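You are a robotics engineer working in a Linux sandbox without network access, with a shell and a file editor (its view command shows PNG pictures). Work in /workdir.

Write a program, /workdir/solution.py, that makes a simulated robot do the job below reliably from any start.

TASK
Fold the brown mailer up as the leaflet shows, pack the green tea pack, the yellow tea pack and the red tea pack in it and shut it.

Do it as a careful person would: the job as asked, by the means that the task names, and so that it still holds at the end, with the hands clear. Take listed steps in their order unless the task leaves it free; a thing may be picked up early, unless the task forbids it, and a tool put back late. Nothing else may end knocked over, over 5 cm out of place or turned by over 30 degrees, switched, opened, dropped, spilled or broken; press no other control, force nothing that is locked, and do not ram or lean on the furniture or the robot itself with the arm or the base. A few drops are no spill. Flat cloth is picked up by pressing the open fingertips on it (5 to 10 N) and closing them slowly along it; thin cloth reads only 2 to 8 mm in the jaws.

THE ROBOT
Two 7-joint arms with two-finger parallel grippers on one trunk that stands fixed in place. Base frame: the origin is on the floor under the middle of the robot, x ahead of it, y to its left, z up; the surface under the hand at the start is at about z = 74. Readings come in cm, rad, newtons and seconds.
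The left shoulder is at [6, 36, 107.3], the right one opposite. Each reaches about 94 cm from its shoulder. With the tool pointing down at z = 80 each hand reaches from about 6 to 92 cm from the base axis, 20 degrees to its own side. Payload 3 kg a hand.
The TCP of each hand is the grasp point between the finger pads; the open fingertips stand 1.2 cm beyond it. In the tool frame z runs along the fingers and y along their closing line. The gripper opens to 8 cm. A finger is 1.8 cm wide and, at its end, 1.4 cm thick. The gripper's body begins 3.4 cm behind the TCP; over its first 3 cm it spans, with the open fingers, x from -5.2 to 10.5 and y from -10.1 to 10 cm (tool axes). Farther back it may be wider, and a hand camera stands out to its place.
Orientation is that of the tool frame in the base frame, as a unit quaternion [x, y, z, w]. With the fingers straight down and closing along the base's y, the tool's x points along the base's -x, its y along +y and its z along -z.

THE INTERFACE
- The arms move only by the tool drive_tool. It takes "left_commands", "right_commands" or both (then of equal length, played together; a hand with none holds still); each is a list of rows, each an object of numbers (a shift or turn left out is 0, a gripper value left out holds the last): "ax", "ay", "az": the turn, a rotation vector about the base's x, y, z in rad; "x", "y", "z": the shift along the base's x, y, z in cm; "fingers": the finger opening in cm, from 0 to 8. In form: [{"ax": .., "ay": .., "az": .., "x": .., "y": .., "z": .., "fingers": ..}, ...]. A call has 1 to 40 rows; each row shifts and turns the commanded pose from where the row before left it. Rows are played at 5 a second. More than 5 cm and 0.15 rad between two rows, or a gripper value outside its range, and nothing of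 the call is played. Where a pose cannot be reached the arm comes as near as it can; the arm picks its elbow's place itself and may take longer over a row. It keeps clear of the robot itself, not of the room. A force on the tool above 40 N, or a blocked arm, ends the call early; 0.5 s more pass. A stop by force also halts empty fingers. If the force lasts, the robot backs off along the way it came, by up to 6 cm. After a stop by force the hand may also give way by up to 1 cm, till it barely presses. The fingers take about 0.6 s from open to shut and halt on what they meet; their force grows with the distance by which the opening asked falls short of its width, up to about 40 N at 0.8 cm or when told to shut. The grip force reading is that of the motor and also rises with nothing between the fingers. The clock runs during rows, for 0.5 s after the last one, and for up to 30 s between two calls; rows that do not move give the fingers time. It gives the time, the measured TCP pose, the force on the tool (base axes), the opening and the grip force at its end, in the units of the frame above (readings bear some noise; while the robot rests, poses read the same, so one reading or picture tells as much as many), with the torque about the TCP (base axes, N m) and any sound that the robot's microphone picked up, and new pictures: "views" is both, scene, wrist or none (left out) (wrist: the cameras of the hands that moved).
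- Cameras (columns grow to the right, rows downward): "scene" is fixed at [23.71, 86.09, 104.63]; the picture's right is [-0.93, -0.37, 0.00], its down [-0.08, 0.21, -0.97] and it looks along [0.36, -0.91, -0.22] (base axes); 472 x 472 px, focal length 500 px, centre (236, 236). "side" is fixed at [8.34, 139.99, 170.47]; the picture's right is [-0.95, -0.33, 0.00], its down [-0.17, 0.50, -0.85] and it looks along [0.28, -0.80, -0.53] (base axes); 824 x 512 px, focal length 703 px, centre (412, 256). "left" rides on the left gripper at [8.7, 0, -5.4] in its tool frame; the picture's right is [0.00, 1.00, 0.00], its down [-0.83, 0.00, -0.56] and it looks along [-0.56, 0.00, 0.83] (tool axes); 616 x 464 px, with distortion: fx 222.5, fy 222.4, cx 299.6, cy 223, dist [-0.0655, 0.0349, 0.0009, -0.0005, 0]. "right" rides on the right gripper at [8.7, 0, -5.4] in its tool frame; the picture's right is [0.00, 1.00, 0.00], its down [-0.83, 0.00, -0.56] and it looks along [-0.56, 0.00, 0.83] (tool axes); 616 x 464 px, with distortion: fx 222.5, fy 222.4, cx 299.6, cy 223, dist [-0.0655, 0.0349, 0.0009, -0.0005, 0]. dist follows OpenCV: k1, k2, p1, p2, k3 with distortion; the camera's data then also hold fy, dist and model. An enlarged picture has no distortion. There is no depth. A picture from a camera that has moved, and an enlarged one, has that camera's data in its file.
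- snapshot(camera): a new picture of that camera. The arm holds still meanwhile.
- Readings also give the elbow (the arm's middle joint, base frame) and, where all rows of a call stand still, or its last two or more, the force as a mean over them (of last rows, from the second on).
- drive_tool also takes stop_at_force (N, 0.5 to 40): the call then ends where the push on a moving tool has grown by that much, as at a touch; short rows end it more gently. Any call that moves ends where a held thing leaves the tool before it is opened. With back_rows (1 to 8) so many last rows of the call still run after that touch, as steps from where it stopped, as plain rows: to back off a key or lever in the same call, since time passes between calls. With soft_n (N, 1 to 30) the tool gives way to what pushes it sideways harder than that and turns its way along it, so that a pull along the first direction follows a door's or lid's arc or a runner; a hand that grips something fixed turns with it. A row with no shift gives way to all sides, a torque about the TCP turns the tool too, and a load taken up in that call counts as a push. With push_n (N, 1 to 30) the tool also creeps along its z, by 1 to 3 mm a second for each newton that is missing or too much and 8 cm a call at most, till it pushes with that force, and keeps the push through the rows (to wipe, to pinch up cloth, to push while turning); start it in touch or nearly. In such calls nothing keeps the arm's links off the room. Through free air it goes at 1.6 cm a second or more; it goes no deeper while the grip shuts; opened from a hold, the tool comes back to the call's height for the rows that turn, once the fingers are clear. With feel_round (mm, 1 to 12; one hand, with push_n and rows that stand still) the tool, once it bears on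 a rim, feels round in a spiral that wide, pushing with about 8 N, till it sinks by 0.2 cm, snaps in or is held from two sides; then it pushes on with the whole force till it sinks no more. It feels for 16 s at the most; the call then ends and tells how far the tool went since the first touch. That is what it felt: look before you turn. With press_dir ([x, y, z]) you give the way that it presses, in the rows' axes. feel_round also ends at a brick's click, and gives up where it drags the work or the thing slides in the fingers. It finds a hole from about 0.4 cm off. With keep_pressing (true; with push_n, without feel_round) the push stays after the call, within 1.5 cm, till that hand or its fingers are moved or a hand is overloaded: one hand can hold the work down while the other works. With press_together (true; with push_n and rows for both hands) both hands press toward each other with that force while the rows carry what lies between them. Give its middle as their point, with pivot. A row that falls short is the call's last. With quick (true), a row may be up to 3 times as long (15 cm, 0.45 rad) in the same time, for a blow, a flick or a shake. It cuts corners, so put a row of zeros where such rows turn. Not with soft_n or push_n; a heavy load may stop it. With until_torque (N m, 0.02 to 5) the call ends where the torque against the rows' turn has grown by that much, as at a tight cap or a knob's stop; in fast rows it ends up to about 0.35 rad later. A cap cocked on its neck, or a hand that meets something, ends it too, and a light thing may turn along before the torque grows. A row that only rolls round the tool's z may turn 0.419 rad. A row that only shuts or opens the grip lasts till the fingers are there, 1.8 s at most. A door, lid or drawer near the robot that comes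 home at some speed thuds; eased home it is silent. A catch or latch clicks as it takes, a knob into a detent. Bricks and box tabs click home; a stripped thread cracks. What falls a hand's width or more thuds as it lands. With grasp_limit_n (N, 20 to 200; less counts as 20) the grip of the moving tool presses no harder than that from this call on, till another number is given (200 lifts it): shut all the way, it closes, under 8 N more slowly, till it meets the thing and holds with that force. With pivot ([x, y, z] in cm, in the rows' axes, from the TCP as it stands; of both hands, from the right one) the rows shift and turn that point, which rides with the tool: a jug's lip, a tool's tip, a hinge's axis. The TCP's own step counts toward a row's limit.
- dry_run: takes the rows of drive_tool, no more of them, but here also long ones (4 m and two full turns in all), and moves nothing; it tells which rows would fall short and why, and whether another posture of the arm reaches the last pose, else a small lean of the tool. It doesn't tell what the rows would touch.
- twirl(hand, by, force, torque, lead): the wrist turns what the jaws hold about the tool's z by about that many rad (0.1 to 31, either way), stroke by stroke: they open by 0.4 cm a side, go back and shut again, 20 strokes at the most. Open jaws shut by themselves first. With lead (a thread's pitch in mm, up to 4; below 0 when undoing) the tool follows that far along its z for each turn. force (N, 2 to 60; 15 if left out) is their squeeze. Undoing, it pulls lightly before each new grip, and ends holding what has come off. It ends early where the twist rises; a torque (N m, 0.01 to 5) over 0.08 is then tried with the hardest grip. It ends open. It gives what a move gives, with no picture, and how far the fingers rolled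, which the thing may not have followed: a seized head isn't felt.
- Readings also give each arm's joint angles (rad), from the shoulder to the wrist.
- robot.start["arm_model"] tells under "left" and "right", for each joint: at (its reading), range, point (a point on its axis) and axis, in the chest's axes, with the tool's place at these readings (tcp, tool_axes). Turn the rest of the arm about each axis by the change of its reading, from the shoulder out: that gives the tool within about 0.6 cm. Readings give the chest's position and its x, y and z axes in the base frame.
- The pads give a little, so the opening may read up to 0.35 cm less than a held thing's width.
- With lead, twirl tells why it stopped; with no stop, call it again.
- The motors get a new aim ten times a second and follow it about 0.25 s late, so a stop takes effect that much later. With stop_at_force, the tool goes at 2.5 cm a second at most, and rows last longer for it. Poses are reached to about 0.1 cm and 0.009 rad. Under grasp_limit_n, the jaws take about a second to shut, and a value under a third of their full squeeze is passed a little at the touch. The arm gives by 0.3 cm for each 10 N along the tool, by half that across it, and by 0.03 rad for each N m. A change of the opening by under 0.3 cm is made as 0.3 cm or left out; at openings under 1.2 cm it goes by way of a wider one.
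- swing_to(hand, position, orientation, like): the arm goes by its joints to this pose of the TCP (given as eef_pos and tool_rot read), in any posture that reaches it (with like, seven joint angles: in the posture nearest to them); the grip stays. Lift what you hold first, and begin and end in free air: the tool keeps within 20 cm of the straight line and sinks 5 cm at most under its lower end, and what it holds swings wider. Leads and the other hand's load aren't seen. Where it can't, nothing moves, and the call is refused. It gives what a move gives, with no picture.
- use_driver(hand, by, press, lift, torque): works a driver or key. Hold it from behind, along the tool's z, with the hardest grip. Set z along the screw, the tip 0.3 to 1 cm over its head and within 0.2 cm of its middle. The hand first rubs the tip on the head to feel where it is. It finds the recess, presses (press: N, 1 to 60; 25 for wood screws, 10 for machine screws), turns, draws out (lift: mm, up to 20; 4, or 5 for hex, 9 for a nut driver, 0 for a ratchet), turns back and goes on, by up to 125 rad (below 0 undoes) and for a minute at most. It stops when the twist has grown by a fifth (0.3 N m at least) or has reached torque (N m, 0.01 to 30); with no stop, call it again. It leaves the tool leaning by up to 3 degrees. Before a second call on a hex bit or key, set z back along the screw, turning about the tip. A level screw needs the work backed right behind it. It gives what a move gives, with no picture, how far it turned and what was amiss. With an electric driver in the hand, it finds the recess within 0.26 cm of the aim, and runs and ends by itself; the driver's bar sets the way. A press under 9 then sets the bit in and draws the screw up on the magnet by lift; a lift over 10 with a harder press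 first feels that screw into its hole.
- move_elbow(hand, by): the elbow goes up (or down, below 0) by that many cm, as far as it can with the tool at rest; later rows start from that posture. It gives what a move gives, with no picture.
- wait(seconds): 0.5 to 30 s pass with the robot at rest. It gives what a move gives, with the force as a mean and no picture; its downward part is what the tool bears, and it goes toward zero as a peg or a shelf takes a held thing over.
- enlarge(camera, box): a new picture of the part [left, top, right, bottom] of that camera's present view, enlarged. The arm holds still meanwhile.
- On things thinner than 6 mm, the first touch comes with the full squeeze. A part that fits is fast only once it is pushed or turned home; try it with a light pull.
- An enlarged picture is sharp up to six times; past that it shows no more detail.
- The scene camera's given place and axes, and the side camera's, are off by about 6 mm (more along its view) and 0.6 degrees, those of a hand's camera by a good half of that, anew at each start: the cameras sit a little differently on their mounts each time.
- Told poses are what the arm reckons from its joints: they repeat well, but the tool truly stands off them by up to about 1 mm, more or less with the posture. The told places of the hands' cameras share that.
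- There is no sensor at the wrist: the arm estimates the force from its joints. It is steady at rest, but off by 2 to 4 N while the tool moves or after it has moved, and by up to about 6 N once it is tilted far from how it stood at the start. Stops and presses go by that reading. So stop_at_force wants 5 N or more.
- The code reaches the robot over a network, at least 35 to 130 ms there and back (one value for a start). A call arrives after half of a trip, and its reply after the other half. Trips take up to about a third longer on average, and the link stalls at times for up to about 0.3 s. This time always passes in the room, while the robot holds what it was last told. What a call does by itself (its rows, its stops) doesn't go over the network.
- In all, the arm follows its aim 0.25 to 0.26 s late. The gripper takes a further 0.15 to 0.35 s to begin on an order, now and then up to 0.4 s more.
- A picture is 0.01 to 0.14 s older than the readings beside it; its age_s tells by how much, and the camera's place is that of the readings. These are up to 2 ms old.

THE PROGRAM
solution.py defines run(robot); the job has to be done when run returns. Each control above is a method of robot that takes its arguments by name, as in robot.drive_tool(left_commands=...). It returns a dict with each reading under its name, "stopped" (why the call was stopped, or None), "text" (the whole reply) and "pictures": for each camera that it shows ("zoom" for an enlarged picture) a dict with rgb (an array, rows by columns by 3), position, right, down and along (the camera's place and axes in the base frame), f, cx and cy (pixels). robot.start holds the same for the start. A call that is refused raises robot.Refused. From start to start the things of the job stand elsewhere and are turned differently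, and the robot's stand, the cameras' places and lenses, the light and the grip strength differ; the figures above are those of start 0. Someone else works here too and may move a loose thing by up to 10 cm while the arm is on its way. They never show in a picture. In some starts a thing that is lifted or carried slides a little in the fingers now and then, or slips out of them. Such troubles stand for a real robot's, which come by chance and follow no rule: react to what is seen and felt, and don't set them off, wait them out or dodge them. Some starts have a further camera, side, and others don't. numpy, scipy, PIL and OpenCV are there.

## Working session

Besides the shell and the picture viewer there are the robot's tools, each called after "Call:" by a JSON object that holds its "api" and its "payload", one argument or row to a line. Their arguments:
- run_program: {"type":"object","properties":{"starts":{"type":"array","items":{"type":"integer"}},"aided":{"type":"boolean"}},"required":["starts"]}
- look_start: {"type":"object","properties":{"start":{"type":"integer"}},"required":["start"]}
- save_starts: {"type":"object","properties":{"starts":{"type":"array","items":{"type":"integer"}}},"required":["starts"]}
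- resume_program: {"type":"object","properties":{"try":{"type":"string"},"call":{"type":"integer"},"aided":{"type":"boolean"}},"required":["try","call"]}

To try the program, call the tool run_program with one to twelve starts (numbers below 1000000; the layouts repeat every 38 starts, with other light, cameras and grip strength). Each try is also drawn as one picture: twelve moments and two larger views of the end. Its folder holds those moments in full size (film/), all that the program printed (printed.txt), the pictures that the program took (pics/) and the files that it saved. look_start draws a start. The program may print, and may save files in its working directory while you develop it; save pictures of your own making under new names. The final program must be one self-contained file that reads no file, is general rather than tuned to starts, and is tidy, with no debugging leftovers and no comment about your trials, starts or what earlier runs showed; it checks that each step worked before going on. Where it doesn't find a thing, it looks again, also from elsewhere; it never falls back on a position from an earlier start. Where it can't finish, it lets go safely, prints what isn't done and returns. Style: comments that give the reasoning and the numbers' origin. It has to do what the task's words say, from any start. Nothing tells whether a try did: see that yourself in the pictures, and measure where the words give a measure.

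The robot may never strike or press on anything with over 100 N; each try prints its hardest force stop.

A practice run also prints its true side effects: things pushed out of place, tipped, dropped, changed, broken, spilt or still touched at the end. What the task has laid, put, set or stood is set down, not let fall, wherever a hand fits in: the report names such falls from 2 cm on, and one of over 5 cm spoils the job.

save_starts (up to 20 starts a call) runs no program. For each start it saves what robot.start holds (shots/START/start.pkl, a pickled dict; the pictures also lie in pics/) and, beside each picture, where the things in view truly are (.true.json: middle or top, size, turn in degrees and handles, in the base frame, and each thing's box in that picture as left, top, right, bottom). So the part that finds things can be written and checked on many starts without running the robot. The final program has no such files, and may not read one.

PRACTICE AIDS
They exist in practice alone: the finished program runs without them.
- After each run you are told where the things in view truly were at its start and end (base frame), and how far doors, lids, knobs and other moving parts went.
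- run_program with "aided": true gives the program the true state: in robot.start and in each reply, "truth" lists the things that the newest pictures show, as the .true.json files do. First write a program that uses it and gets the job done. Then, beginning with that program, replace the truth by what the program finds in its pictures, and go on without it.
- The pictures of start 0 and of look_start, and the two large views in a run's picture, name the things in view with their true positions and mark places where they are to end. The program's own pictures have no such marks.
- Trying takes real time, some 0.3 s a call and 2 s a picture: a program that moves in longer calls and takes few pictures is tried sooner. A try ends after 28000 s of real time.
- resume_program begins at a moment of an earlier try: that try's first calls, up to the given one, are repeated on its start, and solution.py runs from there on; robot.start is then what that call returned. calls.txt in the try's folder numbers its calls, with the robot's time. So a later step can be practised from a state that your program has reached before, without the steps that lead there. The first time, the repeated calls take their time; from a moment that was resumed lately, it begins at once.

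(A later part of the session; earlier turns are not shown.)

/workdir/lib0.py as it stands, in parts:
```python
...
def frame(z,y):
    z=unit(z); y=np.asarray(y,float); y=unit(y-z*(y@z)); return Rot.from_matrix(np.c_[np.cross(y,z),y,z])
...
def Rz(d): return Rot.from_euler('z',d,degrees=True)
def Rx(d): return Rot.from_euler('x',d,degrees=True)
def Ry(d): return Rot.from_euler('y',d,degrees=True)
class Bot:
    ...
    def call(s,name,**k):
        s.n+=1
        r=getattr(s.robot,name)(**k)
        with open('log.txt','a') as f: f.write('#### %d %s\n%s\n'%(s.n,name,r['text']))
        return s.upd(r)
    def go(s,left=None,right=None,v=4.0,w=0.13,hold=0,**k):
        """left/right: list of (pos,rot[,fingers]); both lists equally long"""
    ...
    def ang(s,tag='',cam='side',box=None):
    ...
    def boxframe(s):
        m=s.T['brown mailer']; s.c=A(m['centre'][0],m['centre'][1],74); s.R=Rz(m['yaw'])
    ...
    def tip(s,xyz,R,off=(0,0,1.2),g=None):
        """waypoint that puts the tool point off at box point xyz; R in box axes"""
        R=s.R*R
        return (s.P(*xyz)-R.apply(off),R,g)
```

Call:
{"api": "run_program", "payload": {
  "starts": [26],
  "aided": true
}}

```text
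start 26: the program ran to its end; ended at 4 s after 4 calls; force stops 0; side effects: none; picture: runs/015_start26/film.png
truly, at the start (base frame, cm): brown mailer middle [59.0, -10.0, 74.1], turned -91.0 degrees; green tea pack middle [79.3, 19.6, 75.5], turned -99.0 degrees; brown mailer inside top [59.4, -10.0, 74.3], turned -91.0 degrees; yellow tea pack middle [70.9, -37.1, 75.5], turned 90.0 degrees; red tea pack middle [87.6, -27.3, 75.5], turned 176.0 degrees; brown mailer left inner wall middle [59.3, 9.1, 74.1], turned to 0.0 degrees (shut 90.0, open 0.0); brown mailer left wall top middle [59.2, 5.9, 74.1], turned to 0.0 degrees (shut 90.0, open 0.0); brown mailer left front ear middle [50.5, 2.2, 74.1], turned to -0.0 degrees (shut 90.0, open 0.0); brown mailer left outer wall middle [59.2, 2.7, 74.1], turned to -0.0 degrees (shut 90.0, open 0.0); brown mailer left back ear middle [67.8, 2.0, 74.1], turned to 0.0 degrees (shut 90.0, open 0.0); brown mailer front wall middle [50.3, -9.9, 74.1], turned to -0.0 degrees (shut 90.0, open 0.0); brown mailer right front ear middle [50.2, -22.0, 74.1], turned to -0.0 degrees (shut 90.0, open 0.0); brown mailer right inner wall middle [58.8, -29.2, 74.1], turned to 0.0 degrees (shut 90.0, open 0.0); brown mailer right wall top middle [58.8, -26.0, 74.1], turned to 0.0 degrees (shut 90.0, open 0.0); brown mailer back wall middle [67.8, -10.1, 74.1], turned to -0.0 degrees (shut 90.0, open 0.0); brown mailer left lid wing middle [76.7, 0.6, 74.1], turned to 0.0 degrees (shut 90.0, open 0.0)
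truly, at the end (base frame, cm): brown mailer middle [59.0, -10.0, 74.1], turned -91.0 degrees; green tea pack middle [79.3, 19.6, 75.5], turned -99.0 degrees; brown mailer inside top [59.4, -10.0, 74.3], turned -91.0 degrees; yellow tea pack middle [70.9, -37.1, 75.5], turned 90.0 degrees; red tea pack middle [87.6, -27.3, 75.5], turned 176.0 degrees; brown mailer left outer wall middle [59.2, 2.7, 74.1], turned to -0.0 degrees (shut 90.0, open 0.0); brown mailer left back ear middle [67.8, 2.0, 74.1], turned to 0.0 degrees (shut 90.0, open 0.0); brown mailer left wall top middle [59.2, 5.9, 74.1], turned to 0.0 degrees (shut 90.0, open 0.0); brown mailer front wall middle [50.3, -9.9, 74.1], turned to -0.0 degrees (shut 90.0, open 0.0); brown mailer right front ear middle [50.2, -22.0, 74.1], turned to -0.0 degrees (shut 90.0, open 0.0); brown mailer back wall middle [67.8, -10.1, 74.1], turned to -0.0 degrees (shut 90.0, open 0.0); brown mailer left front ear middle [50.5, 2.2, 74.1], turned to -0.0 degrees (shut 90.0, open 0.0); brown mailer left inner wall middle [59.3, 9.1, 74.1], turned to 0.0 degrees (shut 90.0, open 0.0); brown mailer left lid wing middle [76.7, 0.6, 74.1], turned to 0.0 degrees (shut 90.0, open 0.0); brown mailer lid middle [76.5, -10.3, 74.1], turned to -0.0 degrees (shut 90.0, open 0.0); brown mailer right outer wall middle [58.9, -22.8, 74.1], turned to -0.0 degrees (shut 90.0, open 0.0)
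truly, parts that move: brown mailer left inner wall turns from 90 (shut) to 0 (open) degrees: 0 at the start, 0 to 0 on the way, 0 at the end; brown mailer left wall top turns from 90 (shut) to 0 (open) degrees: 0 at the start, 0 to 0 on the way, 0 at the end; brown mailer left front ear turns from 90 (shut) to 0 (open) degrees: -0 at the start, -0 to -0 on the way, -0 at the end; brown mailer left outer wall turns from 90 (shut) to 0 (open) degrees: -0 at the start, -0 to -0 on the way, -0 at the end; brown mailer left back ear turns from 90 (shut) to 0 (open) degrees: 0 at the start, 0 to 0 on the way, 0 at the end; brown mailer front wall turns from 90 (shut) to 0 (open) degrees: -0 at the start, -0 to -0 on the way, -0 at the end; brown mailer right front ear turns from 90 (shut) to 0 (open) degrees: -0 at the start, -0 to -0 on the way, -0 at the end; brown mailer right inner wall turns from 90 (shut) to 0 (open) degrees: 0 at the start, 0 to 0 on the way, 0 at the end
  off 2 left [-0.05 -0.04  5.3 ] 0.002 ['right hand out of reach, approached as far as the arm can: row 2 (row 2: joint 6 at its end (1 is at the shoulder); short by 1.7 cm and 0.0 rad)']
  off 2 right [-0.9   0.05  8.19] 0.004 ['right hand out of reach, approached as far as the arm can: row 2 (row 2: joint 6 at its end (1 is at the shoulder); short by 1.7 cm and 0.0 rad)']
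t: 4.2
left_eef_pos: [61.08, -2.67, 81.93]
left_tool_rot: [0.702, 0.691, -0.124, 0.121]
left_wrist_force: [2.8, 0.5, -0.9]
left_torque: [-0.1, 0.44, 0.15]
left_opening: 4.0
left_finger_force: 0.0
left_joint angles: [0.159, 0.728, 0.442, 1.855, 0.056, 0.45, -1.159]
left_elbow: [31.7, 28.29, 125.88]
right_eef_pos: [42.58, -15.68, 81.96]
right_tool_rot: [0.009, 0.94, -0.005, 0.342]
right_wrist_force: [-3.3, 1.7, 1.7]
right_torque: [-0.18, -0.3, 0.1]
right_opening: 0.0
right_finger_force: 23.9
right_joint angles: [-1.34, -0.768, 2.119, 2.869, -0.058, -0.572, 1.133]
right_elbow: [7.11, -10.01, 127.09]
right hand out of reach, approached as far as the arm can: row 2 (row 2: joint 6 at its end (1 is at the shoulder); short by 1.7 cm and 0.0 rad)
left joints allow a turn about the tool's z of: [3.142, -3.665]
right joints allow a turn about the tool's z of: [1.222, -4.887]
chest position: [-0.01, -0.01, 107.3]
chest axes: [[1.0, 0.0, 0.0], [0.0, 1.0, 0.0], [0.0, 0.0, 1.0]]
every row is in reach
right hand would fall short: row 1, 2, 3, 4, 5, 6, 7, 8 (row 1: joint 6 at its end (1 is at the shoulder); short by 0.7 cm and 0.0 rad; another posture of the arm reaches the last pose)
```

```bash
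cd /workdir; cat > e.py <<'E'
def run(robot):
    b=Bot(robot); b.boxframe()
    D0=frame([0,0,-1],[-1,0,0])
    RL=Ry(-20)*frame([0,0,-1],[0,1,0])
    RR=Rx(25)*D0; off=(-0.9,0,0.2)
    b.go(left=b.tip((-7,2,12),RL,g=4),right=b.tip((6,-14,12),RR,g=0))
    b.go(left=b.tip((-7,2,1.5),RL),right=b.tip((6,-13,0),RR,off))
    b.go(left=b.tip((-7,2,0.2),RL),v=0.4,hold=2)
    b.go(right=b.tip((6,-11.7,0),RR,off),hold=2,v=1)
    b.ang('under','right')
    r=5.5; a0=0
    def arc(a0,a1): return [b.tip((6,-5.91-r*np.cos(a)-.15*np.sin(a),0.15+r*np.sin(a)-.15*np.cos(a)),RR,(-0.9,0,0.2+np.clip((a-.9)*3,0,1))) for a in np.radians(np.linspace(a0,a1,2+abs(a1-a0)//4))]
    for a1 in (10,0,30,0,60,20,90,40,120,50):
        b.go(right=arc(a0,a1),hold=3)
        b.ang(a1,'right'); a0=a1
    b.go(right=b.tip((6,-14,5),RR,off),hold=2)
    b.ang('free','right')
    b.call('wait',seconds=10); b.ang('10s','right')
    b.call('wait',seconds=30); b.ang('40s','right')
E
cat lib0.py e.py > solution.py
```

```text
(no output)
```

Call:
{"api": "run_program", "payload": {
  "starts": [26],
  "aided": true
}}

```text
start 26: the program ran to its end; ended at 88 s after 31 calls; force stops 0; side effects: parcel is still touched; picture: runs/016_start26/film.png
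truly, at the start (base frame, cm): brown mailer middle [59.0, -10.0, 74.1], turned -91.0 degrees; green tea pack middle [79.3, 19.6, 75.5], turned -99.0 degrees; brown mailer inside top [59.4, -10.0, 74.3], turned -91.0 degrees; yellow tea pack middle [70.9, -37.1, 75.5], turned 90.0 degrees; red tea pack middle [87.6, -27.3, 75.5], turned 176.0 degrees; brown mailer left inner wall middle [59.3, 9.1, 74.1], turned to 0.0 degrees (shut 90.0, open 0.0); brown mailer left wall top middle [59.2, 5.9, 74.1], turned to 0.0 degrees (shut 90.0, open 0.0); brown mailer left front ear middle [50.5, 2.2, 74.1], turned to -0.0 degrees (shut 90.0, open 0.0); brown mailer left outer wall middle [59.2, 2.7, 74.1], turned to -0.0 degrees (shut 90.0, open 0.0); brown mailer left back ear middle [67.8, 2.0, 74.1], turned to 0.0 degrees (shut 90.0, open 0.0); brown mailer front wall middle [50.3, -9.9, 74.1], turned to -0.0 degrees (shut 90.0, open 0.0); brown mailer right front ear middle [50.2, -22.0, 74.1], turned to -0.0 degrees (shut 90.0, open 0.0); brown mailer right inner wall middle [58.8, -29.2, 74.1], turned to 0.0 degrees (shut 90.0, open 0.0); brown mailer right wall top middle [58.8, -26.0, 74.1], turned to 0.0 degrees (shut 90.0, open 0.0); brown mailer back wall middle [67.8, -10.1, 74.1], turned to -0.0 degrees (shut 90.0, open 0.0); brown mailer left lid wing middle [76.7, 0.6, 74.1], turned to 0.0 degrees (shut 90.0, open 0.0)
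truly, at the end (base frame, cm): brown mailer middle [59.6, -10.1, 74.1], turned -88.0 degrees; green tea pack middle [79.3, 19.6, 75.5], turned -99.0 degrees; brown mailer inside top [60.0, -10.1, 74.3], turned -88.0 degrees; yellow tea pack middle [70.9, -37.1, 75.5], turned 90.0 degrees; red tea pack middle [87.6, -27.3, 75.5], turned 176.0 degrees; brown mailer left outer wall middle [59.1, 2.7, 74.2], turned to 0.7 degrees (shut 90.0, open 0.0); brown mailer left back ear middle [67.8, 2.3, 74.2], turned to 1.3 degrees (shut 90.0, open 0.0); brown mailer left wall top middle [59.0, 5.9, 74.2], turned to -0.0 degrees (shut 90.0, open 0.0); brown mailer front wall middle [50.8, -10.4, 74.2], turned to 0.7 degrees (shut 90.0, open 0.0); brown mailer back wall middle [68.4, -9.8, 74.1], turned to 0.0 degrees (shut 90.0, open 0.0); brown mailer right front ear middle [51.3, -22.5, 74.2], turned to 0.0 degrees (shut 90.0, open 0.0); brown mailer left front ear middle [50.5, 1.7, 74.2], turned to 1.2 degrees (shut 90.0, open 0.0); brown mailer left inner wall middle [58.9, 9.1, 74.3], turned to -0.0 degrees (shut 90.0, open 0.0); brown mailer left lid wing middle [76.7, 1.4, 74.2], turned to 1.3 degrees (shut 90.0, open 0.0); brown mailer lid middle [77.0, -9.5, 74.2], turned to -0.0 degrees (shut 90.0, open 0.0); brown mailer right outer wall middle [60.0, -22.8, 74.2], turned to 0.0 degrees (shut 90.0, open 0.0)
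truly, parts that move: brown mailer left inner wall turns from 90 (shut) to 0 (open) degrees: 0 at the start, 0 to 0 on the way, -0 at the end; brown mailer left wall top turns from 90 (shut) to 0 (open) degrees: 0 at the start, 0 to 0 on the way, -0 at the end; brown mailer left front ear turns from 90 (shut) to 0 (open) degrees: -0 at the start, -0 to 4.9 on the way, 1.2 at the end; brown mailer left outer wall turns from 90 (shut) to 0 (open) degrees: -0 at the start, -0 to 6 on the way, 0.7 at the end; brown mailer left back ear turns from 90 (shut) to 0 (open) degrees: 0 at the start, 0 to 5.6 on the way, 1.3 at the end; brown mailer front wall turns from 90 (shut) to 0 (open) degrees: -0 at the start, -0 to 8.1 on the way, 0.7 at the end; brown mailer right front ear turns from 90 (shut) to 0 (open) degrees: -0 at the start, -0 to -0 on the way, 0 at the end; brown mailer right inner wall turns from 90 (shut) to 0 (open) degrees: 0 at the start, 0 to 0 on the way, -0 at the end
[5] under  | [59.1, -10.1, 74.1] -91.0 0 FL [0.4 4.9 7.3] FR [-4.   0.9  1.5]
[7] 10 FW=4 LBE=1 LFE=1 LLW=1 LOW=1 | [59.3, -10.1, 74.3] -90.0 1 FL [2.5 4.  7.1] FR [-3.  -0.3 -1. ]
[9] 0 FW=1 LBE=1 LFE=1 LLW=1 LOW=1 | [59.3, -10.1, 74.1] -90.0 0 FL [2.8 3.7 6.3] FR [-2.6  0.6  2.7]
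[11] 30 BW=1 FW=8 LBE=6 LFE=5 LLW=3 LOW=6 | [59.7, -10.1, 75.2] -88.0 6 FL [4.7 2.8 8.8] FR [-7.4 -1.1 -1.5]
[13] 0 FW=1 LBE=1 LFE=1 LLW=1 LOW=1 | [59.6, -10.1, 74.1] -88.0 0 FL [3.1 3.3 6.1] FR [-2.8  0.8  3.4]
[15] 60 FW=1 LBE=1 LFE=1 LLW=1 LOW=1 | [59.6, -10.1, 74.1] -88.0 0 FL [2.9 3.4 6.1] FR [-4.2  1.1 -0.2]
[17] 20 FW=1 LBE=1 LFE=1 LLW=1 LOW=1 | [59.6, -10.1, 74.1] -88.0 0 FL [2.9 3.4 6.4] FR [-2.4  1.3  2.2]
[19] 90 FW=1 LBE=1 LFE=1 LLW=1 LOW=1 | [59.6, -10.1, 74.1] -88.0 0 FL [2.5 3.4 6.4] FR [-3.9  0.3  1.4]
[21] 40 FW=1 LBE=1 LFE=1 LLW=1 LOW=1 | [59.6, -10.1, 74.1] -88.0 0 FL [2.5 3.5 6.4] FR [-1.7  1.3  3.7]
[23] 120 FW=1 LBE=1 LFE=1 LOW=1 | [59.6, -10.1, 74.1] -88.0 0 FL [2.3 3.6 6.4] FR [-3.9  1.9  2.3]
[25] 50 FW=1 LBE=1 LFE=1 LLW=1 LOW=1 | [59.6, -10.1, 74.1] -88.0 0 FL [2.3 3.6 6.4] FR [-2.2  1.   2.3]
[27] free FW=1 LBE=1 LFE=1 LLW=1 LOW=1 | [59.6, -10.1, 74.1] -88.0 0 FL [2.3 3.4 6.3] FR [-3.1  1.3  1.3]
[29] 10s FW=1 LBE=1 LFE=1 LLW=1 LOW=1 | [59.6, -10.1, 74.1] -88.0 0 FL [2.3 3.3 6.6] FR [-3.1  1.2  1.2]
[31] 40s FW=1 LBE=1 LFE=1 LLW=1 LOW=1 | [59.6, -10.1, 74.1] -88.0 0 FL [2.1 3.4 6.5] FR [-3.   1.1  1.1]
```

```bash
cd /workdir; cat > e.py <<'E'
def run(robot):
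    b=Bot(robot); b.boxframe()
    D0=frame([0,0,-1],[-1,0,0])
    RL=Rx(-25)*Rz(180)*D0
    RR=Rx(25)*D0; off=(-0.9,0,0.2)
    b.go(left=b.tip((0,-1,14),Rz(-90)*D0,g=4),right=b.tip((3,-18,12),RR,g=0))
    b.go(left=b.tip((0,-1,14),RL,g=4))
    b.go(left=b.tip((0,-2,1.5),RL,(0.7,0,1.2)),right=b.tip((3,-13,0),RR,off))
    b.go(left=b.tip((0,-2,0.05),RL,(0.7,0,1.2)),v=0.4,hold=2)
    b.go(right=b.tip((3,-11.7,0),RR,off),hold=2,v=1)
    b.ang('under','right')
    r=5.4; a0=0
    def arc(a0,a1): return [b.tip((3,-5.91-r*np.cos(a)-.15*np.sin(a),0.15+r*np.sin(a)-.15*np.cos(a)),RR,(-0.9,0,0.0+np.clip((a-.9)*3,0,1.2))) for a in np.radians(np.linspace(a0,a1,2+abs(a1-a0)//4))]
    for a1 in (10,0,30,0,60,10,90,20,105,20):
        b.go(right=arc(a0,a1),hold=3)
        b.ang(a1,'right'); a0=a1
    b.go(right=b.tip((3,-14,5),RR,off),hold=2)
    b.ang('free','right')
    b.call('wait',seconds=30); b.ang('30s','right')
E
cat lib0.py e.py > solution.py
```

```text
(no output)
```

Call:
{"api": "run_program", "payload": {
  "starts": [26],
  "aided": true
}}

```text
start 26: the program ran to its end; ended at 84 s after 30 calls; force stops 0; side effects: parcel is still touched; picture: runs/017_start26/film.png
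truly, at the start (base frame, cm): brown mailer middle [59.0, -10.0, 74.1], turned -91.0 degrees; green tea pack middle [79.3, 19.6, 75.5], turned -99.0 degrees; brown mailer inside top [59.4, -10.0, 74.3], turned -91.0 degrees; yellow tea pack middle [70.9, -37.1, 75.5], turned 90.0 degrees; red tea pack middle [87.6, -27.3, 75.5], turned 176.0 degrees; brown mailer left inner wall middle [59.3, 9.1, 74.1], turned to 0.0 degrees (shut 90.0, open 0.0); brown mailer left wall top middle [59.2, 5.9, 74.1], turned to 0.0 degrees (shut 90.0, open 0.0); brown mailer left front ear middle [50.5, 2.2, 74.1], turned to -0.0 degrees (shut 90.0, open 0.0); brown mailer left outer wall middle [59.2, 2.7, 74.1], turned to -0.0 degrees (shut 90.0, open 0.0); brown mailer left back ear middle [67.8, 2.0, 74.1], turned to 0.0 degrees (shut 90.0, open 0.0); brown mailer front wall middle [50.3, -9.9, 74.1], turned to -0.0 degrees (shut 90.0, open 0.0); brown mailer right front ear middle [50.2, -22.0, 74.1], turned to -0.0 degrees (shut 90.0, open 0.0); brown mailer right inner wall middle [58.8, -29.2, 74.1], turned to 0.0 degrees (shut 90.0, open 0.0); brown mailer right wall top middle [58.8, -26.0, 74.1], turned to 0.0 degrees (shut 90.0, open 0.0); brown mailer back wall middle [67.8, -10.1, 74.1], turned to -0.0 degrees (shut 90.0, open 0.0); brown mailer left lid wing middle [76.7, 0.6, 74.1], turned to 0.0 degrees (shut 90.0, open 0.0)
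truly, at the end (base frame, cm): brown mailer middle [59.4, -10.1, 74.1], turned -89.0 degrees; green tea pack middle [79.3, 19.6, 75.5], turned -99.0 degrees; brown mailer inside top [59.8, -10.1, 74.3], turned -89.0 degrees; yellow tea pack middle [70.9, -37.1, 75.5], turned 90.0 degrees; red tea pack middle [87.6, -27.3, 75.5], turned 176.0 degrees; brown mailer front wall middle [51.7, -10.1, 76.3], turned to 49.8 degrees (shut 90.0, open 0.0); brown mailer back wall middle [68.2, -10.0, 74.1], turned to -0.0 degrees (shut 90.0, open 0.0); brown mailer right front ear middle [51.9, -22.2, 76.3], turned to 0.0 degrees (shut 90.0, open 0.0); brown mailer left outer wall middle [59.3, 2.7, 74.2], turned to 0.0 degrees (shut 90.0, open 0.0); brown mailer right outer wall middle [59.6, -22.8, 74.2], turned to 0.0 degrees (shut 90.0, open 0.0); brown mailer left front ear middle [51.6, 2.0, 76.3], turned to 0.0 degrees (shut 90.0, open 0.0); brown mailer left wall top middle [59.3, 5.9, 74.2], turned to -0.0 degrees (shut 90.0, open 0.0); brown mailer right wall top middle [59.6, -26.0, 74.2], turned to -0.0 degrees (shut 90.0, open 0.0); brown mailer left back ear middle [68.0, 2.1, 74.2], turned to 0.0 degrees (shut 90.0, open 0.0); brown mailer right back ear middle [68.2, -22.1, 74.2], turned to 0.0 degrees (shut 90.0, open 0.0); brown mailer left inner wall middle [59.2, 9.1, 74.2], turned to -0.0 degrees (shut 90.0, open 0.0)
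truly, parts that move: brown mailer left inner wall turns from 90 (shut) to 0 (open) degrees: 0 at the start, 0 to 0 on the way, -0 at the end; brown mailer left wall top turns from 90 (shut) to 0 (open) degrees: 0 at the start, 0 to 0 on the way, -0 at the end; brown mailer left front ear turns from 90 (shut) to 0 (open) degrees: -0 at the start, -0 to -0 on the way, 0 at the end; brown mailer left outer wall turns from 90 (shut) to 0 (open) degrees: -0 at the start, -0 to 0.1 on the way, 0 at the end; brown mailer left back ear turns from 90 (shut) to 0 (open) degrees: 0 at the start, 0 to 0 on the way, 0 at the end; brown mailer front wall turns from 90 (shut) to 0 (open) degrees: -0 at the start, -0 to 97.9 on the way, 49.8 at the end; brown mailer right front ear turns from 90 (shut) to 0 (open) degrees: -0 at the start, -0 to -0 on the way, 0 at the end; brown mailer right inner wall turns from 90 (shut) to 0 (open) degrees: 0 at the start, 0 to 0 on the way, -0 at the end
[6] under  | [59.1, -10.1, 74.1] -91.0 0 FL [-1.3  4.6  6.9] FR [-4.2  0.7  1.6]
[8] 10 FW=8 | [59.2, -10.1, 74.1] -90.0 0 FL [2.2 2.4 5.2] FR [-5.6 -0.3 -1.6]
[10] 0 FW=2 | [59.2, -10.1, 74.1] -90.0 0 FL [2.  2.3 5.2] FR [-4.9  1.3  1.9]
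[12] 30 BW=1 FW=24 | [59.3, -10.1, 74.2] -90.0 1 FL [3.9 2.4 6.1] FR [-6.9  0.8 -2.9]
[14] 0 FW=8 | [59.3, -10.1, 74.1] -90.0 0 FL [3.8 2.  4.3] FR [-1.7  0.2  3.5]
[16] 60 FW=53 | [59.5, -10.0, 74.2] -90.0 0 FL [5.3 2.9 4.6] FR [-6.2 -0.1 -3.2]
[18] 10 FW=25 | [59.5, -10.0, 74.1] -90.0 0 FL [4.1 3.1 4.6] FR [-1.5 -0.5  2.2]
[20] 90 FW=82 | [59.5, -10.1, 74.1] -89.0 0 FL [4.6 2.7 4.4] FR [-7.1  0.4  0.5]
[22] 20 FW=41 | [59.5, -10.1, 74.1] -89.0 0 FL [4.  2.8 4.7] FR [-1.5  1.4  1.8]
[24] 105 FW=98 | [59.5, -10.1, 74.1] -89.0 0 FL [3.9 2.9 4.6] FR [-7.2  0.3  1.8]
[26] 20 FW=50 | [59.5, -10.1, 74.1] -89.0 0 FL [3.7 3.  4.7] FR [-1.3  1.   2.5]
[28] free FW=50 | [59.4, -10.1, 74.1] -89.0 0 FL [3.7 3.  4.8] FR [-1.9  1.1  0.3]
[30] 30s FW=50 | [59.4, -10.1, 74.1] -89.0 0 FL [3.3 3.2 5.2] FR [-1.8  0.8  0.1]
```

```bash
cd /workdir
cat > e.py <<'E'
def run(robot):
    b=Bot(robot); b.ang('','right'); b.boxframe()
    D0=frame([0,0,-1],[-1,0,0])
    RL=Rx(-25)*Rz(180)*D0
    RR=Rx(20)*D0
    b.go(left=b.tip((0,-2,1.5),RL,(0.7,0,1.2)),right=b.tip((0,-13,4),RR,(-.9,0,1.2)))
    b.go(left=b.tip((0,4.5,1.5),RL,(0.7,0,1.2)))
    b.go(left=b.tip((0,4.5,0.05),RL,(0.7,0,1.2)),v=0.4,hold=2)
    r=5.0
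    def arc(a0,a1): return [b.tip((0,-5.91-r*np.cos(a)-.15*np.sin(a),0.15+r*np.sin(a)-.15*np.cos(a)),RR,(-0.9+np.clip(a-2.6,0,.3)*5,0,1.2)) for a in np.radians(np.linspace(a0,a1,2+abs(a1-a0)//4))]
    b.go(right=arc(40,105),hold=2); b.ang(105,'right')
    b.call('wait',seconds=30); b.ang('30s','right')
    b.go(right=arc(105,45),hold=2); b.ang('back','right')
    b.go(right=arc(45,125),hold=2); b.ang(125,'right')
    b.go(right=arc(125,50),hold=2); b.ang('back','right')
    b.go(right=arc(50,140),hold=2); b.ang(140,'right')
    b.go(right=arc(140,55),hold=2); b.ang('back','right')
    b.go(right=arc(55,150),hold=2); b.ang(150,'right')
    b.go(left=[b.tip((0,4.5,1.5),RL,(0.7,0,1.2)),b.tip((-10,12,5),RL,(0.7,0,1.2))]); b.ang('released','right')
    b.go(right=arc(150,165),hold=2); b.ang(165,'right')
    b.go(right=arc(165,176),hold=2); b.ang(176,'right')
    b.go(right=arc(176,60),hold=2); b.ang('back','right')
E
cat lib0.py e.py > solution.py
```

```text
(no output)
```

Call:
{"api": "resume_program", "payload": {
  "try": "017_start26",
  "call": 28,
  "aided": true
}}

```text
start 26: the program ran to its end; ended at 130 s after 28 calls; force stops 0; side effects: none; picture: runs/018_start26/film.png
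truly, at the start (base frame, cm): brown mailer middle [59.0, -10.0, 74.1], turned -91.0 degrees; green tea pack middle [79.3, 19.6, 75.5], turned -99.0 degrees; brown mailer inside top [59.4, -10.0, 74.3], turned -91.0 degrees; yellow tea pack middle [70.9, -37.1, 75.5], turned 90.0 degrees; red tea pack middle [87.6, -27.3, 75.5], turned 176.0 degrees; brown mailer left inner wall middle [59.3, 9.1, 74.1], turned to 0.0 degrees (shut 90.0, open 0.0); brown mailer left wall top middle [59.2, 5.9, 74.1], turned to 0.0 degrees (shut 90.0, open 0.0); brown mailer left front ear middle [50.5, 2.2, 74.1], turned to -0.0 degrees (shut 90.0, open 0.0); brown mailer left outer wall middle [59.2, 2.7, 74.1], turned to -0.0 degrees (shut 90.0, open 0.0); brown mailer left back ear middle [67.8, 2.0, 74.1], turned to 0.0 degrees (shut 90.0, open 0.0); brown mailer front wall middle [50.3, -9.9, 74.1], turned to -0.0 degrees (shut 90.0, open 0.0); brown mailer right front ear middle [50.2, -22.0, 74.1], turned to -0.0 degrees (shut 90.0, open 0.0); brown mailer right inner wall middle [58.8, -29.2, 74.1], turned to 0.0 degrees (shut 90.0, open 0.0); brown mailer right wall top middle [58.8, -26.0, 74.1], turned to 0.0 degrees (shut 90.0, open 0.0); brown mailer back wall middle [67.8, -10.1, 74.1], turned to -0.0 degrees (shut 90.0, open 0.0); brown mailer left lid wing middle [76.7, 0.6, 74.1], turned to 0.0 degrees (shut 90.0, open 0.0)
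truly, at the end (base frame, cm): brown mailer middle [61.2, -10.1, 74.2], turned -89.0 degrees; green tea pack middle [79.3, 19.6, 75.5], turned -99.0 degrees; brown mailer inside top [61.6, -10.0, 74.3], turned -89.0 degrees; yellow tea pack middle [70.9, -37.1, 75.5], turned 90.0 degrees; red tea pack middle [87.6, -27.3, 75.5], turned 176.0 degrees; brown mailer front wall middle [53.4, -10.2, 76.3], turned to 47.7 degrees (shut 90.0, open 0.0); brown mailer back wall middle [70.0, -9.9, 74.2], turned to -0.0 degrees (shut 90.0, open 0.0); brown mailer left front ear middle [53.3, 1.9, 76.2], turned to 0.0 degrees (shut 90.0, open 0.0); brown mailer right front ear middle [53.6, -22.3, 76.2], turned to 0.0 degrees (shut 90.0, open 0.0); brown mailer left outer wall middle [61.0, 2.7, 74.2], turned to 0.0 degrees (shut 90.0, open 0.0); brown mailer right outer wall middle [61.4, -22.8, 74.2], turned to 0.0 degrees (shut 90.0, open 0.0); brown mailer left back ear middle [69.7, 2.2, 74.2], turned to 0.0 degrees (shut 90.0, open 0.0); brown mailer right back ear middle [70.1, -22.0, 74.2], turned to 0.0 degrees (shut 90.0, open 0.0); brown mailer left wall top middle [61.0, 5.9, 74.2], turned to -0.0 degrees (shut 90.0, open 0.0); brown mailer right wall top middle [61.5, -26.0, 74.2], turned to -0.0 degrees (shut 90.0, open 0.0); brown mailer lid middle [78.7, -9.8, 74.2], turned to 0.0 degrees (shut 90.0, open 0.0)
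truly, parts that move: brown mailer left inner wall turns from 90 (shut) to 0 (open) degrees: 0 at the start, 0 to 0 on the way, -0 at the end; brown mailer left wall top turns from 90 (shut) to 0 (open) degrees: 0 at the start, 0 to 0 on the way, -0 at the end; brown mailer left front ear turns from 90 (shut) to 0 (open) degrees: -0 at the start, -0 to -0 on the way, 0 at the end; brown mailer left outer wall turns from 90 (shut) to 0 (open) degrees: -0 at the start, -0 to 0.1 on the way, 0 at the end; brown mailer left back ear turns from 90 (shut) to 0 (open) degrees: 0 at the start, 0 to 0 on the way, 0 at the end; brown mailer front wall turns from 90 (shut) to 0 (open) degrees: -0 at the start, -0 to 97.9 on the way, 47.7 at the end; brown mailer right front ear turns from 90 (shut) to 0 (open) degrees: -0 at the start, -0 to -0 on the way, 0 at the end; brown mailer right inner wall turns from 90 (shut) to 0 (open) degrees: 0 at the start, 0 to 0 on the way, -0 at the end
[1]  FW=50 | [59.4, -10.1, 74.1] -89.0 0 FL [3.7 3.1 4.8] FR [-1.9  1.   0.3]
  off 3 left [-1.6   0.16 -0.44] 0.009 ['left hand out of reach, approached as far as the arm can: row 2 (row 2: the arm is stretched; short by 1.4 cm and 0.0 rad)']
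  off 4 left [-1.66  0.13  0.91] 0.01 ['left hand out of reach, approached as far as the arm can: row 1 (row 1: the arm is stretched; short by 0.3 cm and 0.0 rad)']
[6] 105 FW=49 | [61.1, -10.0, 74.2] -89.0 0 FL [ 2.1  2.5 -3.8] FR [-3.2  1.2  1.5]
[8] 30s FW=49 | [61.1, -10.0, 74.2] -89.0 0 FL [ 2.   2.4 -3.6] FR [-3.2  0.9  1.4]
[10] back FW=48 | [61.1, -10.0, 74.2] -89.0 0 FL [ 1.5  2.7 -3.4] FR [-1.7  0.   1.6]
[12] 125 FW=48 | [61.1, -10.0, 74.2] -89.0 0 FL [ 1.6  2.9 -3.8] FR [-4.  -0.2  2. ]
[14] back FW=48 | [61.1, -10.0, 74.2] -89.0 0 FL [ 1.5  3.1 -3.8] FR [-2.1  0.9  2.1]
[16] 140 FW=48 | [61.2, -10.1, 74.2] -89.0 0 FL [ 0.6  2.  -3.6] FR [-4.1  0.7  0.9]
[18] back FW=48 | [61.2, -10.1, 74.2] -89.0 0 FL [ 0.9  2.3 -3.3] FR [-1.9  0.8  1.7]
[20] 150 FW=48 | [61.2, -10.1, 74.2] -89.0 0 FL [ 1.3  2.3 -2.9] FR [-3.3 -0.2  1.5]
  off 21 left [-8.87 -9.94 -3.89] 0.008 ['left hand out of reach, approached as far as the arm can: row 1 (row 1: the arm is stretched; short by 1.7 cm and 0.0 rad)']
[22] released FW=48 | [61.2, -10.1, 74.2] -89.0 0 FL [ 1.6  2.8 -2.8] FR [-3.4 -0.1  1.5]
  off 23 right [-2.02  0.03  1.09] 0.002 ['right hand out of reach, approached as far as the arm can: row 2 (row 2: the arm would meet the other arm; short by 0.5 cm and 0.0 rad)']
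[24] 165 FW=48 | [61.2, -10.1, 74.2] -89.0 0 FL [ 1.5  2.6 -2.7] FR [-3.3 -0.1  1.5]
  off 25 right [-2.3   0.02  2.  ] 0.002 ['right hand out of reach, approached as far as the arm can: row 1 (row 1: the arm would meet the other arm; short by 2.3 cm and 0.0 rad)']
[26] 176 FW=48 | [61.2, -10.1, 74.2] -89.0 0 FL [ 1.6  2.7 -2.7] FR [-3.3 -0.3  1.4]
  off 27 right [ 6.71  0.18 -1.24] 0.002 ['right hand out of reach, approached as far as the arm can: row 1 (row 1: the arm would meet the other arm; short by 3.0 cm and 0.0 rad)']
[28] back FW=48 | [61.2, -10.1, 74.2] -89.0 0 FL [ 1.5  2.7 -2.8] FR [-3.2 -0.2  1.4]
```

```bash
cd /workdir; cat > e.py <<'E'
def run(robot):
    b=Bot(robot); b.ang('','right'); b.boxframe()
    D0=frame([0,0,-1],[-1,0,0])
    RL=Rx(-5)*Rz(180)*D0
    RR=Rx(25)*D0
    b.go(left=b.tip((0,-2,1.5),Rx(-25)*Rz(180)*D0,(0.7,0,1.2)),right=b.tip((3,-13,4),RR,(-.9,0,1.2)))
    b.go(left=b.tip((-4,0,1.5),RL,(0.7,0,1.2),g=8))
    b.go(left=b.tip((-4,4.7,1.5),RL,(0.7,0,1.2)))
    b.go(left=b.tip((-4,4.7,0.0),RL,(0.7,0,1.2)),v=0.4,hold=2)
    r=4.9
    def arc(a0,a1): return [b.tip((3,-5.91-r*np.cos(a)-.15*np.sin(a),0.15+r*np.sin(a)-.15*np.cos(a)),RR,(-0.9+np.clip(a-2.6,0,.3)*5,0,1.2)) for a in np.radians(np.linspace(a0,a1,2+abs(a1-a0)//4))]
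    b.go(right=arc(30,105),hold=2); b.ang(105,'right')
    b.call('wait',seconds=30); b.ang('30s','right')
    b.go(right=arc(105,35),hold=2); b.ang('back','right')
    b.go(right=arc(35,125),hold=2); b.ang(125,'right')
    b.go(right=arc(125,40),hold=2); b.ang('back','right')
    b.go(right=arc(40,140),hold=2); b.ang(140,'right')
    b.go(right=arc(140,45),hold=2); b.ang('back','right')
    b.go(right=arc(45,155),hold=2); b.ang(155,'right')
    b.go(left=[b.tip((-4,4.7,1.5),RL,(0.7,0,1.2)),b.tip((-20,8,8),RL,(0.7,0,1.2))]); b.ang('released','right')
    b.go(right=arc(155,165),hold=2); b.ang(165,'right')
    b.go(right=arc(165,176),hold=2); b.ang(176,'right')
    b.go(right=arc(176,50),hold=2); b.ang('back','right')
E
cat lib0.py e.py > solution.py
```

```text
(no output)
```

Call:
{"api": "resume_program", "payload": {
  "try": "017_start26",
  "call": 28,
  "aided": true
}}

```text
start 26: the program ran to its end; ended at 141 s after 29 calls; force stops 2, the hardest at 40 N; side effects: none; picture: runs/019_start26/film.png
truly, at the start (base frame, cm): brown mailer middle [59.0, -10.0, 74.1], turned -91.0 degrees; green tea pack middle [79.3, 19.6, 75.5], turned -99.0 degrees; brown mailer inside top [59.4, -10.0, 74.3], turned -91.0 degrees; yellow tea pack middle [70.9, -37.1, 75.5], turned 90.0 degrees; red tea pack middle [87.6, -27.3, 75.5], turned 176.0 degrees; brown mailer left inner wall middle [59.3, 9.1, 74.1], turned to 0.0 degrees (shut 90.0, open 0.0); brown mailer left wall top middle [59.2, 5.9, 74.1], turned to 0.0 degrees (shut 90.0, open 0.0); brown mailer left front ear middle [50.5, 2.2, 74.1], turned to -0.0 degrees (shut 90.0, open 0.0); brown mailer left outer wall middle [59.2, 2.7, 74.1], turned to -0.0 degrees (shut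 90.0, open 0.0); brown mailer left back ear middle [67.8, 2.0, 74.1], turned to 0.0 degrees (shut 90.0, open 0.0); brown mailer front wall middle [50.3, -9.9, 74.1], turned to -0.0 degrees (shut 90.0, open 0.0); brown mailer right front ear middle [50.2, -22.0, 74.1], turned to -0.0 degrees (shut 90.0, open 0.0); brown mailer right inner wall middle [58.8, -29.2, 74.1], turned to 0.0 degrees (shut 90.0, open 0.0); brown mailer right wall top middle [58.8, -26.0, 74.1], turned to 0.0 degrees (shut 90.0, open 0.0); brown mailer back wall middle [67.8, -10.1, 74.1], turned to -0.0 degrees (shut 90.0, open 0.0); brown mailer left lid wing middle [76.7, 0.6, 74.1], turned to 0.0 degrees (shut 90.0, open 0.0)
truly, at the end (base frame, cm): brown mailer middle [63.0, -10.1, 74.1], turned -88.0 degrees; green tea pack middle [79.3, 19.6, 75.5], turned -99.0 degrees; brown mailer inside top [63.4, -10.1, 74.3], turned -88.0 degrees; yellow tea pack middle [70.9, -37.1, 75.5], turned 90.0 degrees; red tea pack middle [87.6, -27.3, 75.5], turned 176.0 degrees; brown mailer front wall middle [56.8, -10.3, 77.0], turned to 85.1 degrees (shut 90.0, open 0.0); brown mailer left inner wall middle [62.3, 9.1, 74.2], turned to -0.1 degrees (shut 90.0, open 0.0); brown mailer left wall top middle [62.4, 5.9, 74.2], turned to -0.1 degrees (shut 90.0, open 0.0); brown mailer right front ear middle [56.8, -22.4, 76.9], turned to -10.3 degrees (shut 90.0, open 0.0); brown mailer left outer wall middle [62.5, 2.6, 74.2], turned to 0.2 degrees (shut 90.0, open 0.0); brown mailer left back ear middle [71.2, 2.3, 74.2], turned to 0.5 degrees (shut 90.0, open 0.0); brown mailer left front ear middle [56.0, 1.7, 76.9], turned to -10.3 degrees (shut 90.0, open 0.0); brown mailer right outer wall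 middle [63.4, -22.8, 74.2], turned to 0.3 degrees (shut 90.0, open 0.0); brown mailer left lid wing middle [80.2, 1.3, 74.2], turned to 0.1 degrees (shut 90.0, open 0.0); brown mailer right wall top middle [63.5, -26.1, 74.2], turned to -0.1 degrees (shut 90.0, open 0.0); brown mailer right inner wall middle [63.6, -29.3, 74.2], turned to -0.1 degrees (shut 90.0, open 0.0)
truly, parts that move: brown mailer left inner wall turns from 90 (shut) to 0 (open) degrees: 0 at the start, -0.1 to 0 on the way, -0.1 at the end; brown mailer left wall top turns from 90 (shut) to 0 (open) degrees: 0 at the start, -0.1 to 0 on the way, -0.1 at the end; brown mailer left front ear turns from 90 (shut) to 0 (open) degrees: -0 at the start, -22.7 to -0 on the way, -10.3 at the end; brown mailer left outer wall turns from 90 (shut) to 0 (open) degrees: -0 at the start, -0 to 0.5 on the way, 0.2 at the end; brown mailer left back ear turns from 90 (shut) to 0 (open) degrees: 0 at the start, 0 to 0.5 on the way, 0.5 at the end; brown mailer front wall turns from 90 (shut) to 0 (open) degrees: -0 at the start, -0 to 146.1 on the way, 85.1 at the end; brown mailer right front ear turns from 90 (shut) to 0 (open) degrees: -0 at the start, -22.7 to -0 on the way, -10.3 at the end; brown mailer right inner wall turns from 90 (shut) to 0 (open) degrees: 0 at the start, -0.1 to 0 on the way, -0.1 at the end
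[1]  FW=50 | [59.4, -10.1, 74.1] -89.0 0 FL [3.7 3.1 4.8] FR [-1.9  1.   0.3]
[7] 105 FW=101 | [59.6, -10.1, 74.2] -89.0 0 FL [-0.2  3.2 12.9] FR [-7.2  0.3  2.4]
[9] 30s FW=101 | [59.7, -10.1, 74.1] -89.0 0 FL [ 1.5  2.4 12.6] FR [-6.3  0.   2.2]
[11] back FW=59 | [59.7, -10.1, 74.1] -89.0 0 FL [ 1.6  2.5 12.6] FR [-2.9  1.3  2.7]
[13] 125 FW=121 | [59.7, -10.1, 74.1] -89.0 0 FL [ 1.8  2.4 12.4] FR [-7.5 -0.6  4.2]
[15] back FW=65 | [59.7, -10.1, 74.1] -89.0 0 FL [ 1.5  2.6 12.7] FR [-1.5  0.   1.5]
[17] 140 FW=136 LFE=-3 RFE=-3 | [59.7, -10.1, 74.1] -89.0 0 FL [ 2.2  2.2 12.3] FR [-8.1  0.5  6.2]
[19] back FW=73 LFE=-1 RFE=-1 | [59.7, -10.1, 74.1] -89.0 0 FL [ 1.7  2.3 12.6] FR [-2.2  0.8  2. ]
  STOP 20 stopped in row 29 (left hand): the force on the tool passed its limit at 40 N (the readings are from after the stop); the commanded pose is now the measured one
[21] 155 FW=138 LFE=-6 RFE=-6 | [60.0, -10.2, 74.1] -88.0 0 FL [ 2.1  2.3 -1.7] FR [-2.8  0.4  5. ]
[23] released FW=138 LFE=-5 RFE=-5 | [60.0, -10.2, 74.1] -88.0 0 FL [1.9 3.8 0.1] FR [-3.3 -1.5  5.1]
[25] 165 FW=146 LFE=-19 RFE=-19 | [61.4, -10.1, 74.1] -89.0 0 FL [ 2.9  3.2 -0.7] FR [-10.6   0.5  21.5]
  STOP 26 stopped in row 6 (right hand): the force on the tool passed its limit at 40 N (the readings are from after the stop); the commanded pose is now the measured one
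[27] 176 FW=146 LFE=-23 RFE=-23 | [61.8, -10.1, 74.1] -89.0 0 FL [ 2.   3.5 -1. ] FR [-4.2  0.9  8.9]
[29] back FW=85 LFE=-10 RFE=-10 | [63.0, -10.1, 74.1] -88.0 0 FL [ 2.3  3.5 -1.2] FR [-2.   1.6  2.5]
```

```bash
cd /workdir; cat > e.py <<'E'
def run(robot):
    b=Bot(robot); b.ang('','right'); b.boxframe()
    D0=frame([0,0,-1],[-1,0,0])
    RR=Rx(25)*D0
    r=4.9
    def arc(a0,a1): return [b.tip((3,-5.91-r*np.cos(a)-.15*np.sin(a),0.15+r*np.sin(a)-.15*np.cos(a)),RR,(-0.9+np.clip(a-2.6,0,.3)*5,0,1.2)) for a in np.radians(np.linspace(a0,a1,2+abs(a1-a0)//8))]
    b.go(right=arc(40,135),hold=2)
    b.go(right=arc(135,50),hold=2); b.ang('back','right')
    for w in ([5],[10],[15],[30],[30,30],[30]*4):
        b.go(right=arc(50,135),hold=2)
        for x in w: b.call('wait',seconds=x)
        b.ang(w,'right')
        b.go(right=arc(135,50),hold=2); b.ang('back','right')
    for x in range(4): b.call('wait',seconds=30)
    b.ang('rest','right')
E
cat lib0.py e.py > solution.py
```

```text
(no output)
```

Call:
{"api": "resume_program", "payload": {
  "try": "019_start26",
  "call": 15,
  "aided": true
}}

```text
start 26: the program ran to its end; ended at 419 s after 43 calls; force stops 0; side effects: parcel is still touched; parcel front is still touched; picture: runs/020_start26/film.png
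truly, at the start (base frame, cm): brown mailer middle [59.0, -10.0, 74.1], turned -91.0 degrees; green tea pack middle [79.3, 19.6, 75.5], turned -99.0 degrees; brown mailer inside top [59.4, -10.0, 74.3], turned -91.0 degrees; yellow tea pack middle [70.9, -37.1, 75.5], turned 90.0 degrees; red tea pack middle [87.6, -27.3, 75.5], turned 176.0 degrees; brown mailer left inner wall middle [59.3, 9.1, 74.1], turned to 0.0 degrees (shut 90.0, open 0.0); brown mailer left wall top middle [59.2, 5.9, 74.1], turned to 0.0 degrees (shut 90.0, open 0.0); brown mailer left front ear middle [50.5, 2.2, 74.1], turned to -0.0 degrees (shut 90.0, open 0.0); brown mailer left outer wall middle [59.2, 2.7, 74.1], turned to -0.0 degrees (shut 90.0, open 0.0); brown mailer left back ear middle [67.8, 2.0, 74.1], turned to 0.0 degrees (shut 90.0, open 0.0); brown mailer front wall middle [50.3, -9.9, 74.1], turned to -0.0 degrees (shut 90.0, open 0.0); brown mailer right front ear middle [50.2, -22.0, 74.1], turned to -0.0 degrees (shut 90.0, open 0.0); brown mailer right inner wall middle [58.8, -29.2, 74.1], turned to 0.0 degrees (shut 90.0, open 0.0); brown mailer right wall top middle [58.8, -26.0, 74.1], turned to 0.0 degrees (shut 90.0, open 0.0); brown mailer back wall middle [67.8, -10.1, 74.1], turned to -0.0 degrees (shut 90.0, open 0.0); brown mailer left lid wing middle [76.7, 0.6, 74.1], turned to 0.0 degrees (shut 90.0, open 0.0)
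truly, at the end (base frame, cm): brown mailer middle [59.5, -10.1, 74.1], turned -89.0 degrees; green tea pack middle [79.3, 19.6, 75.5], turned -99.0 degrees; brown mailer inside top [59.9, -10.1, 74.3], turned -89.0 degrees; yellow tea pack middle [70.9, -37.1, 75.5], turned 90.0 degrees; red tea pack middle [87.6, -27.3, 75.5], turned 176.0 degrees; brown mailer front wall middle [54.5, -10.1, 76.9], turned to 108.6 degrees (shut 90.0, open 0.0); brown mailer right front ear middle [54.7, -22.2, 76.8], turned to 0.0 degrees (shut 90.0, open 0.0); brown mailer back wall middle [68.3, -9.9, 74.1], turned to 0.0 degrees (shut 90.0, open 0.0); brown mailer left front ear middle [54.3, 2.0, 76.8], turned to 0.0 degrees (shut 90.0, open 0.0); brown mailer right outer wall middle [59.7, -22.8, 74.1], turned to 0.0 degrees (shut 90.0, open 0.0); brown mailer left outer wall middle [59.3, 2.7, 74.1], turned to 0.0 degrees (shut 90.0, open 0.0); brown mailer right wall top middle [59.7, -26.0, 74.2], turned to -0.0 degrees (shut 90.0, open 0.0); brown mailer left wall top middle [59.3, 5.9, 74.2], turned to -0.0 degrees (shut 90.0, open 0.0); brown mailer left back ear middle [68.0, 2.2, 74.1], turned to 0.0 degrees (shut 90.0, open 0.0); brown mailer right back ear middle [68.4, -22.0, 74.1], turned to 0.0 degrees (shut 90.0, open 0.0); brown mailer right inner wall middle [59.8, -29.2, 74.2], turned to -0.0 degrees (shut 90.0, open 0.0)
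truly, parts that move: brown mailer left inner wall turns from 90 (shut) to 0 (open) degrees: 0 at the start, 0 to 0 on the way, -0 at the end; brown mailer left wall top turns from 90 (shut) to 0 (open) degrees: 0 at the start, 0 to 0 on the way, -0 at the end; brown mailer left front ear turns from 90 (shut) to 0 (open) degrees: -0 at the start, -0 to -0 on the way, 0 at the end; brown mailer left outer wall turns from 90 (shut) to 0 (open) degrees: -0 at the start, -0 to 0.1 on the way, 0 at the end; brown mailer left back ear turns from 90 (shut) to 0 (open) degrees: 0 at the start, 0 to 0 on the way, 0 at the end; brown mailer front wall turns from 90 (shut) to 0 (open) degrees: -0 at the start, -0 to 109.7 on the way, 108.6 at the end; brown mailer right front ear turns from 90 (shut) to 0 (open) degrees: -0 at the start, -0 to -0 on the way, 0 at the end; brown mailer right inner wall turns from 90 (shut) to 0 (open) degrees: 0 at the start, 0 to 0 on the way, -0 at the end
   2.   2.8]
  off 13 right [ 4.81 -0.09  0.95] 0.005 ['right hand out of reach, approached as far as the arm can: row 1 (row 1: the arm would meet the other arm; short by 2.1 cm and 0.0 rad)']
[14] back FW=110 | [59.5, -10.1, 74.1] -89.0 0 FL [3.7 3.2 5.3] FR [-8.1  1.9  2.8]
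  off 15 right [-1.87  0.    1.06] 0.005 ['right hand out of reach, approached as far as the arm can: row 11 (row 11: the arm would meet the other arm; short by 0.7 cm and 0.0 rad)']
[17] [15] FW=109 | [59.5, -10.1, 74.1] -89.0 0 FL [3.6 3.1 5.2] FR [-6.3 -0.7  2.4]
  off 18 right [4.74 0.01 0.96] 0.005 ['right hand out of reach, approached as far as the arm can: row 1 (row 1: the arm would meet the other arm; short by 2.1 cm and 0.0 rad)']
[19] back FW=109 | [59.5, -10.1, 74.1] -89.0 0 FL [3.5 3.1 5.5] FR [-6.3 -0.6  2.4]
  off 20 right [-1.93  0.02  1.11] 0.004 ['right hand out of reach, approached as far as the arm can: row 11 (row 11: the arm would meet the other arm; short by 0.7 cm and 0.0 rad)']
[22] [30] FW=108 | [59.5, -10.1, 74.1] -89.0 0 FL [3.3 3.  5.5] FR [-6.3  0.6  2.7]
  off 23 right [4.71 0.   1.04] 0.004 ['right hand out of reach, approached as far as the arm can: row 1 (row 1: the arm would meet the other arm; short by 2.2 cm and 0.0 rad)']
[24] back FW=108 | [59.5, -10.1, 74.1] -89.0 0 FL [3.5 2.9 5.5] FR [-6.2  0.6  2.6]
  off 25 right [-1.87 -0.03  1.15] 0.005 ['right hand out of reach, approached as far as the arm can: row 11 (row 11: the arm would meet the other arm; short by 0.7 cm and 0.0 rad)']
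[28] [30, 30] FW=109 | [59.5, -10.1, 74.1] -89.0 0 FL [3.3 2.8 5.5] FR [-5.7  0.9  2.5]
  off 29 right [ 4.75 -0.05  1.05] 0.005 ['right hand out of reach, approached as far as the arm can: row 1 (row 1: the arm would meet the other arm; short by 2.2 cm and 0.0 rad)']
[30] back FW=109 | [59.5, -10.1, 74.1] -89.0 0 FL [3.3 2.7 5.4] FR [-5.7  1.   2.6]
  off 31 right [-1.9   0.    1.04] 0.006 ['right hand out of reach, approached as far as the arm can: row 11 (row 11: the arm would meet the other arm; short by 0.7 cm and 0.0 rad)']
[36] [30, 30, 30, 30] FW=109 | [59.5, -10.1, 74.1] -89.0 0 FL [3.1 2.4 5.2] FR [-5.9  0.8  1.6]
  off 37 right [ 4.73 -0.02  0.95] 0.005 ['right hand out of reach, approached as far as the arm can: row 1 (row 1: the arm would meet the other arm; short by 2.2 cm and 0.0 rad)']
[38] back FW=109 | [59.5, -10.1, 74.1] -89.0 0 FL [3.3 2.6 5.3] FR [-5.8  0.8  1.6]
[43] rest FW=109 | [59.5, -10.1, 74.1] -89.0 0 FL [3.2 2.3 5.2] FR [-5.5  0.7  1.3]
```

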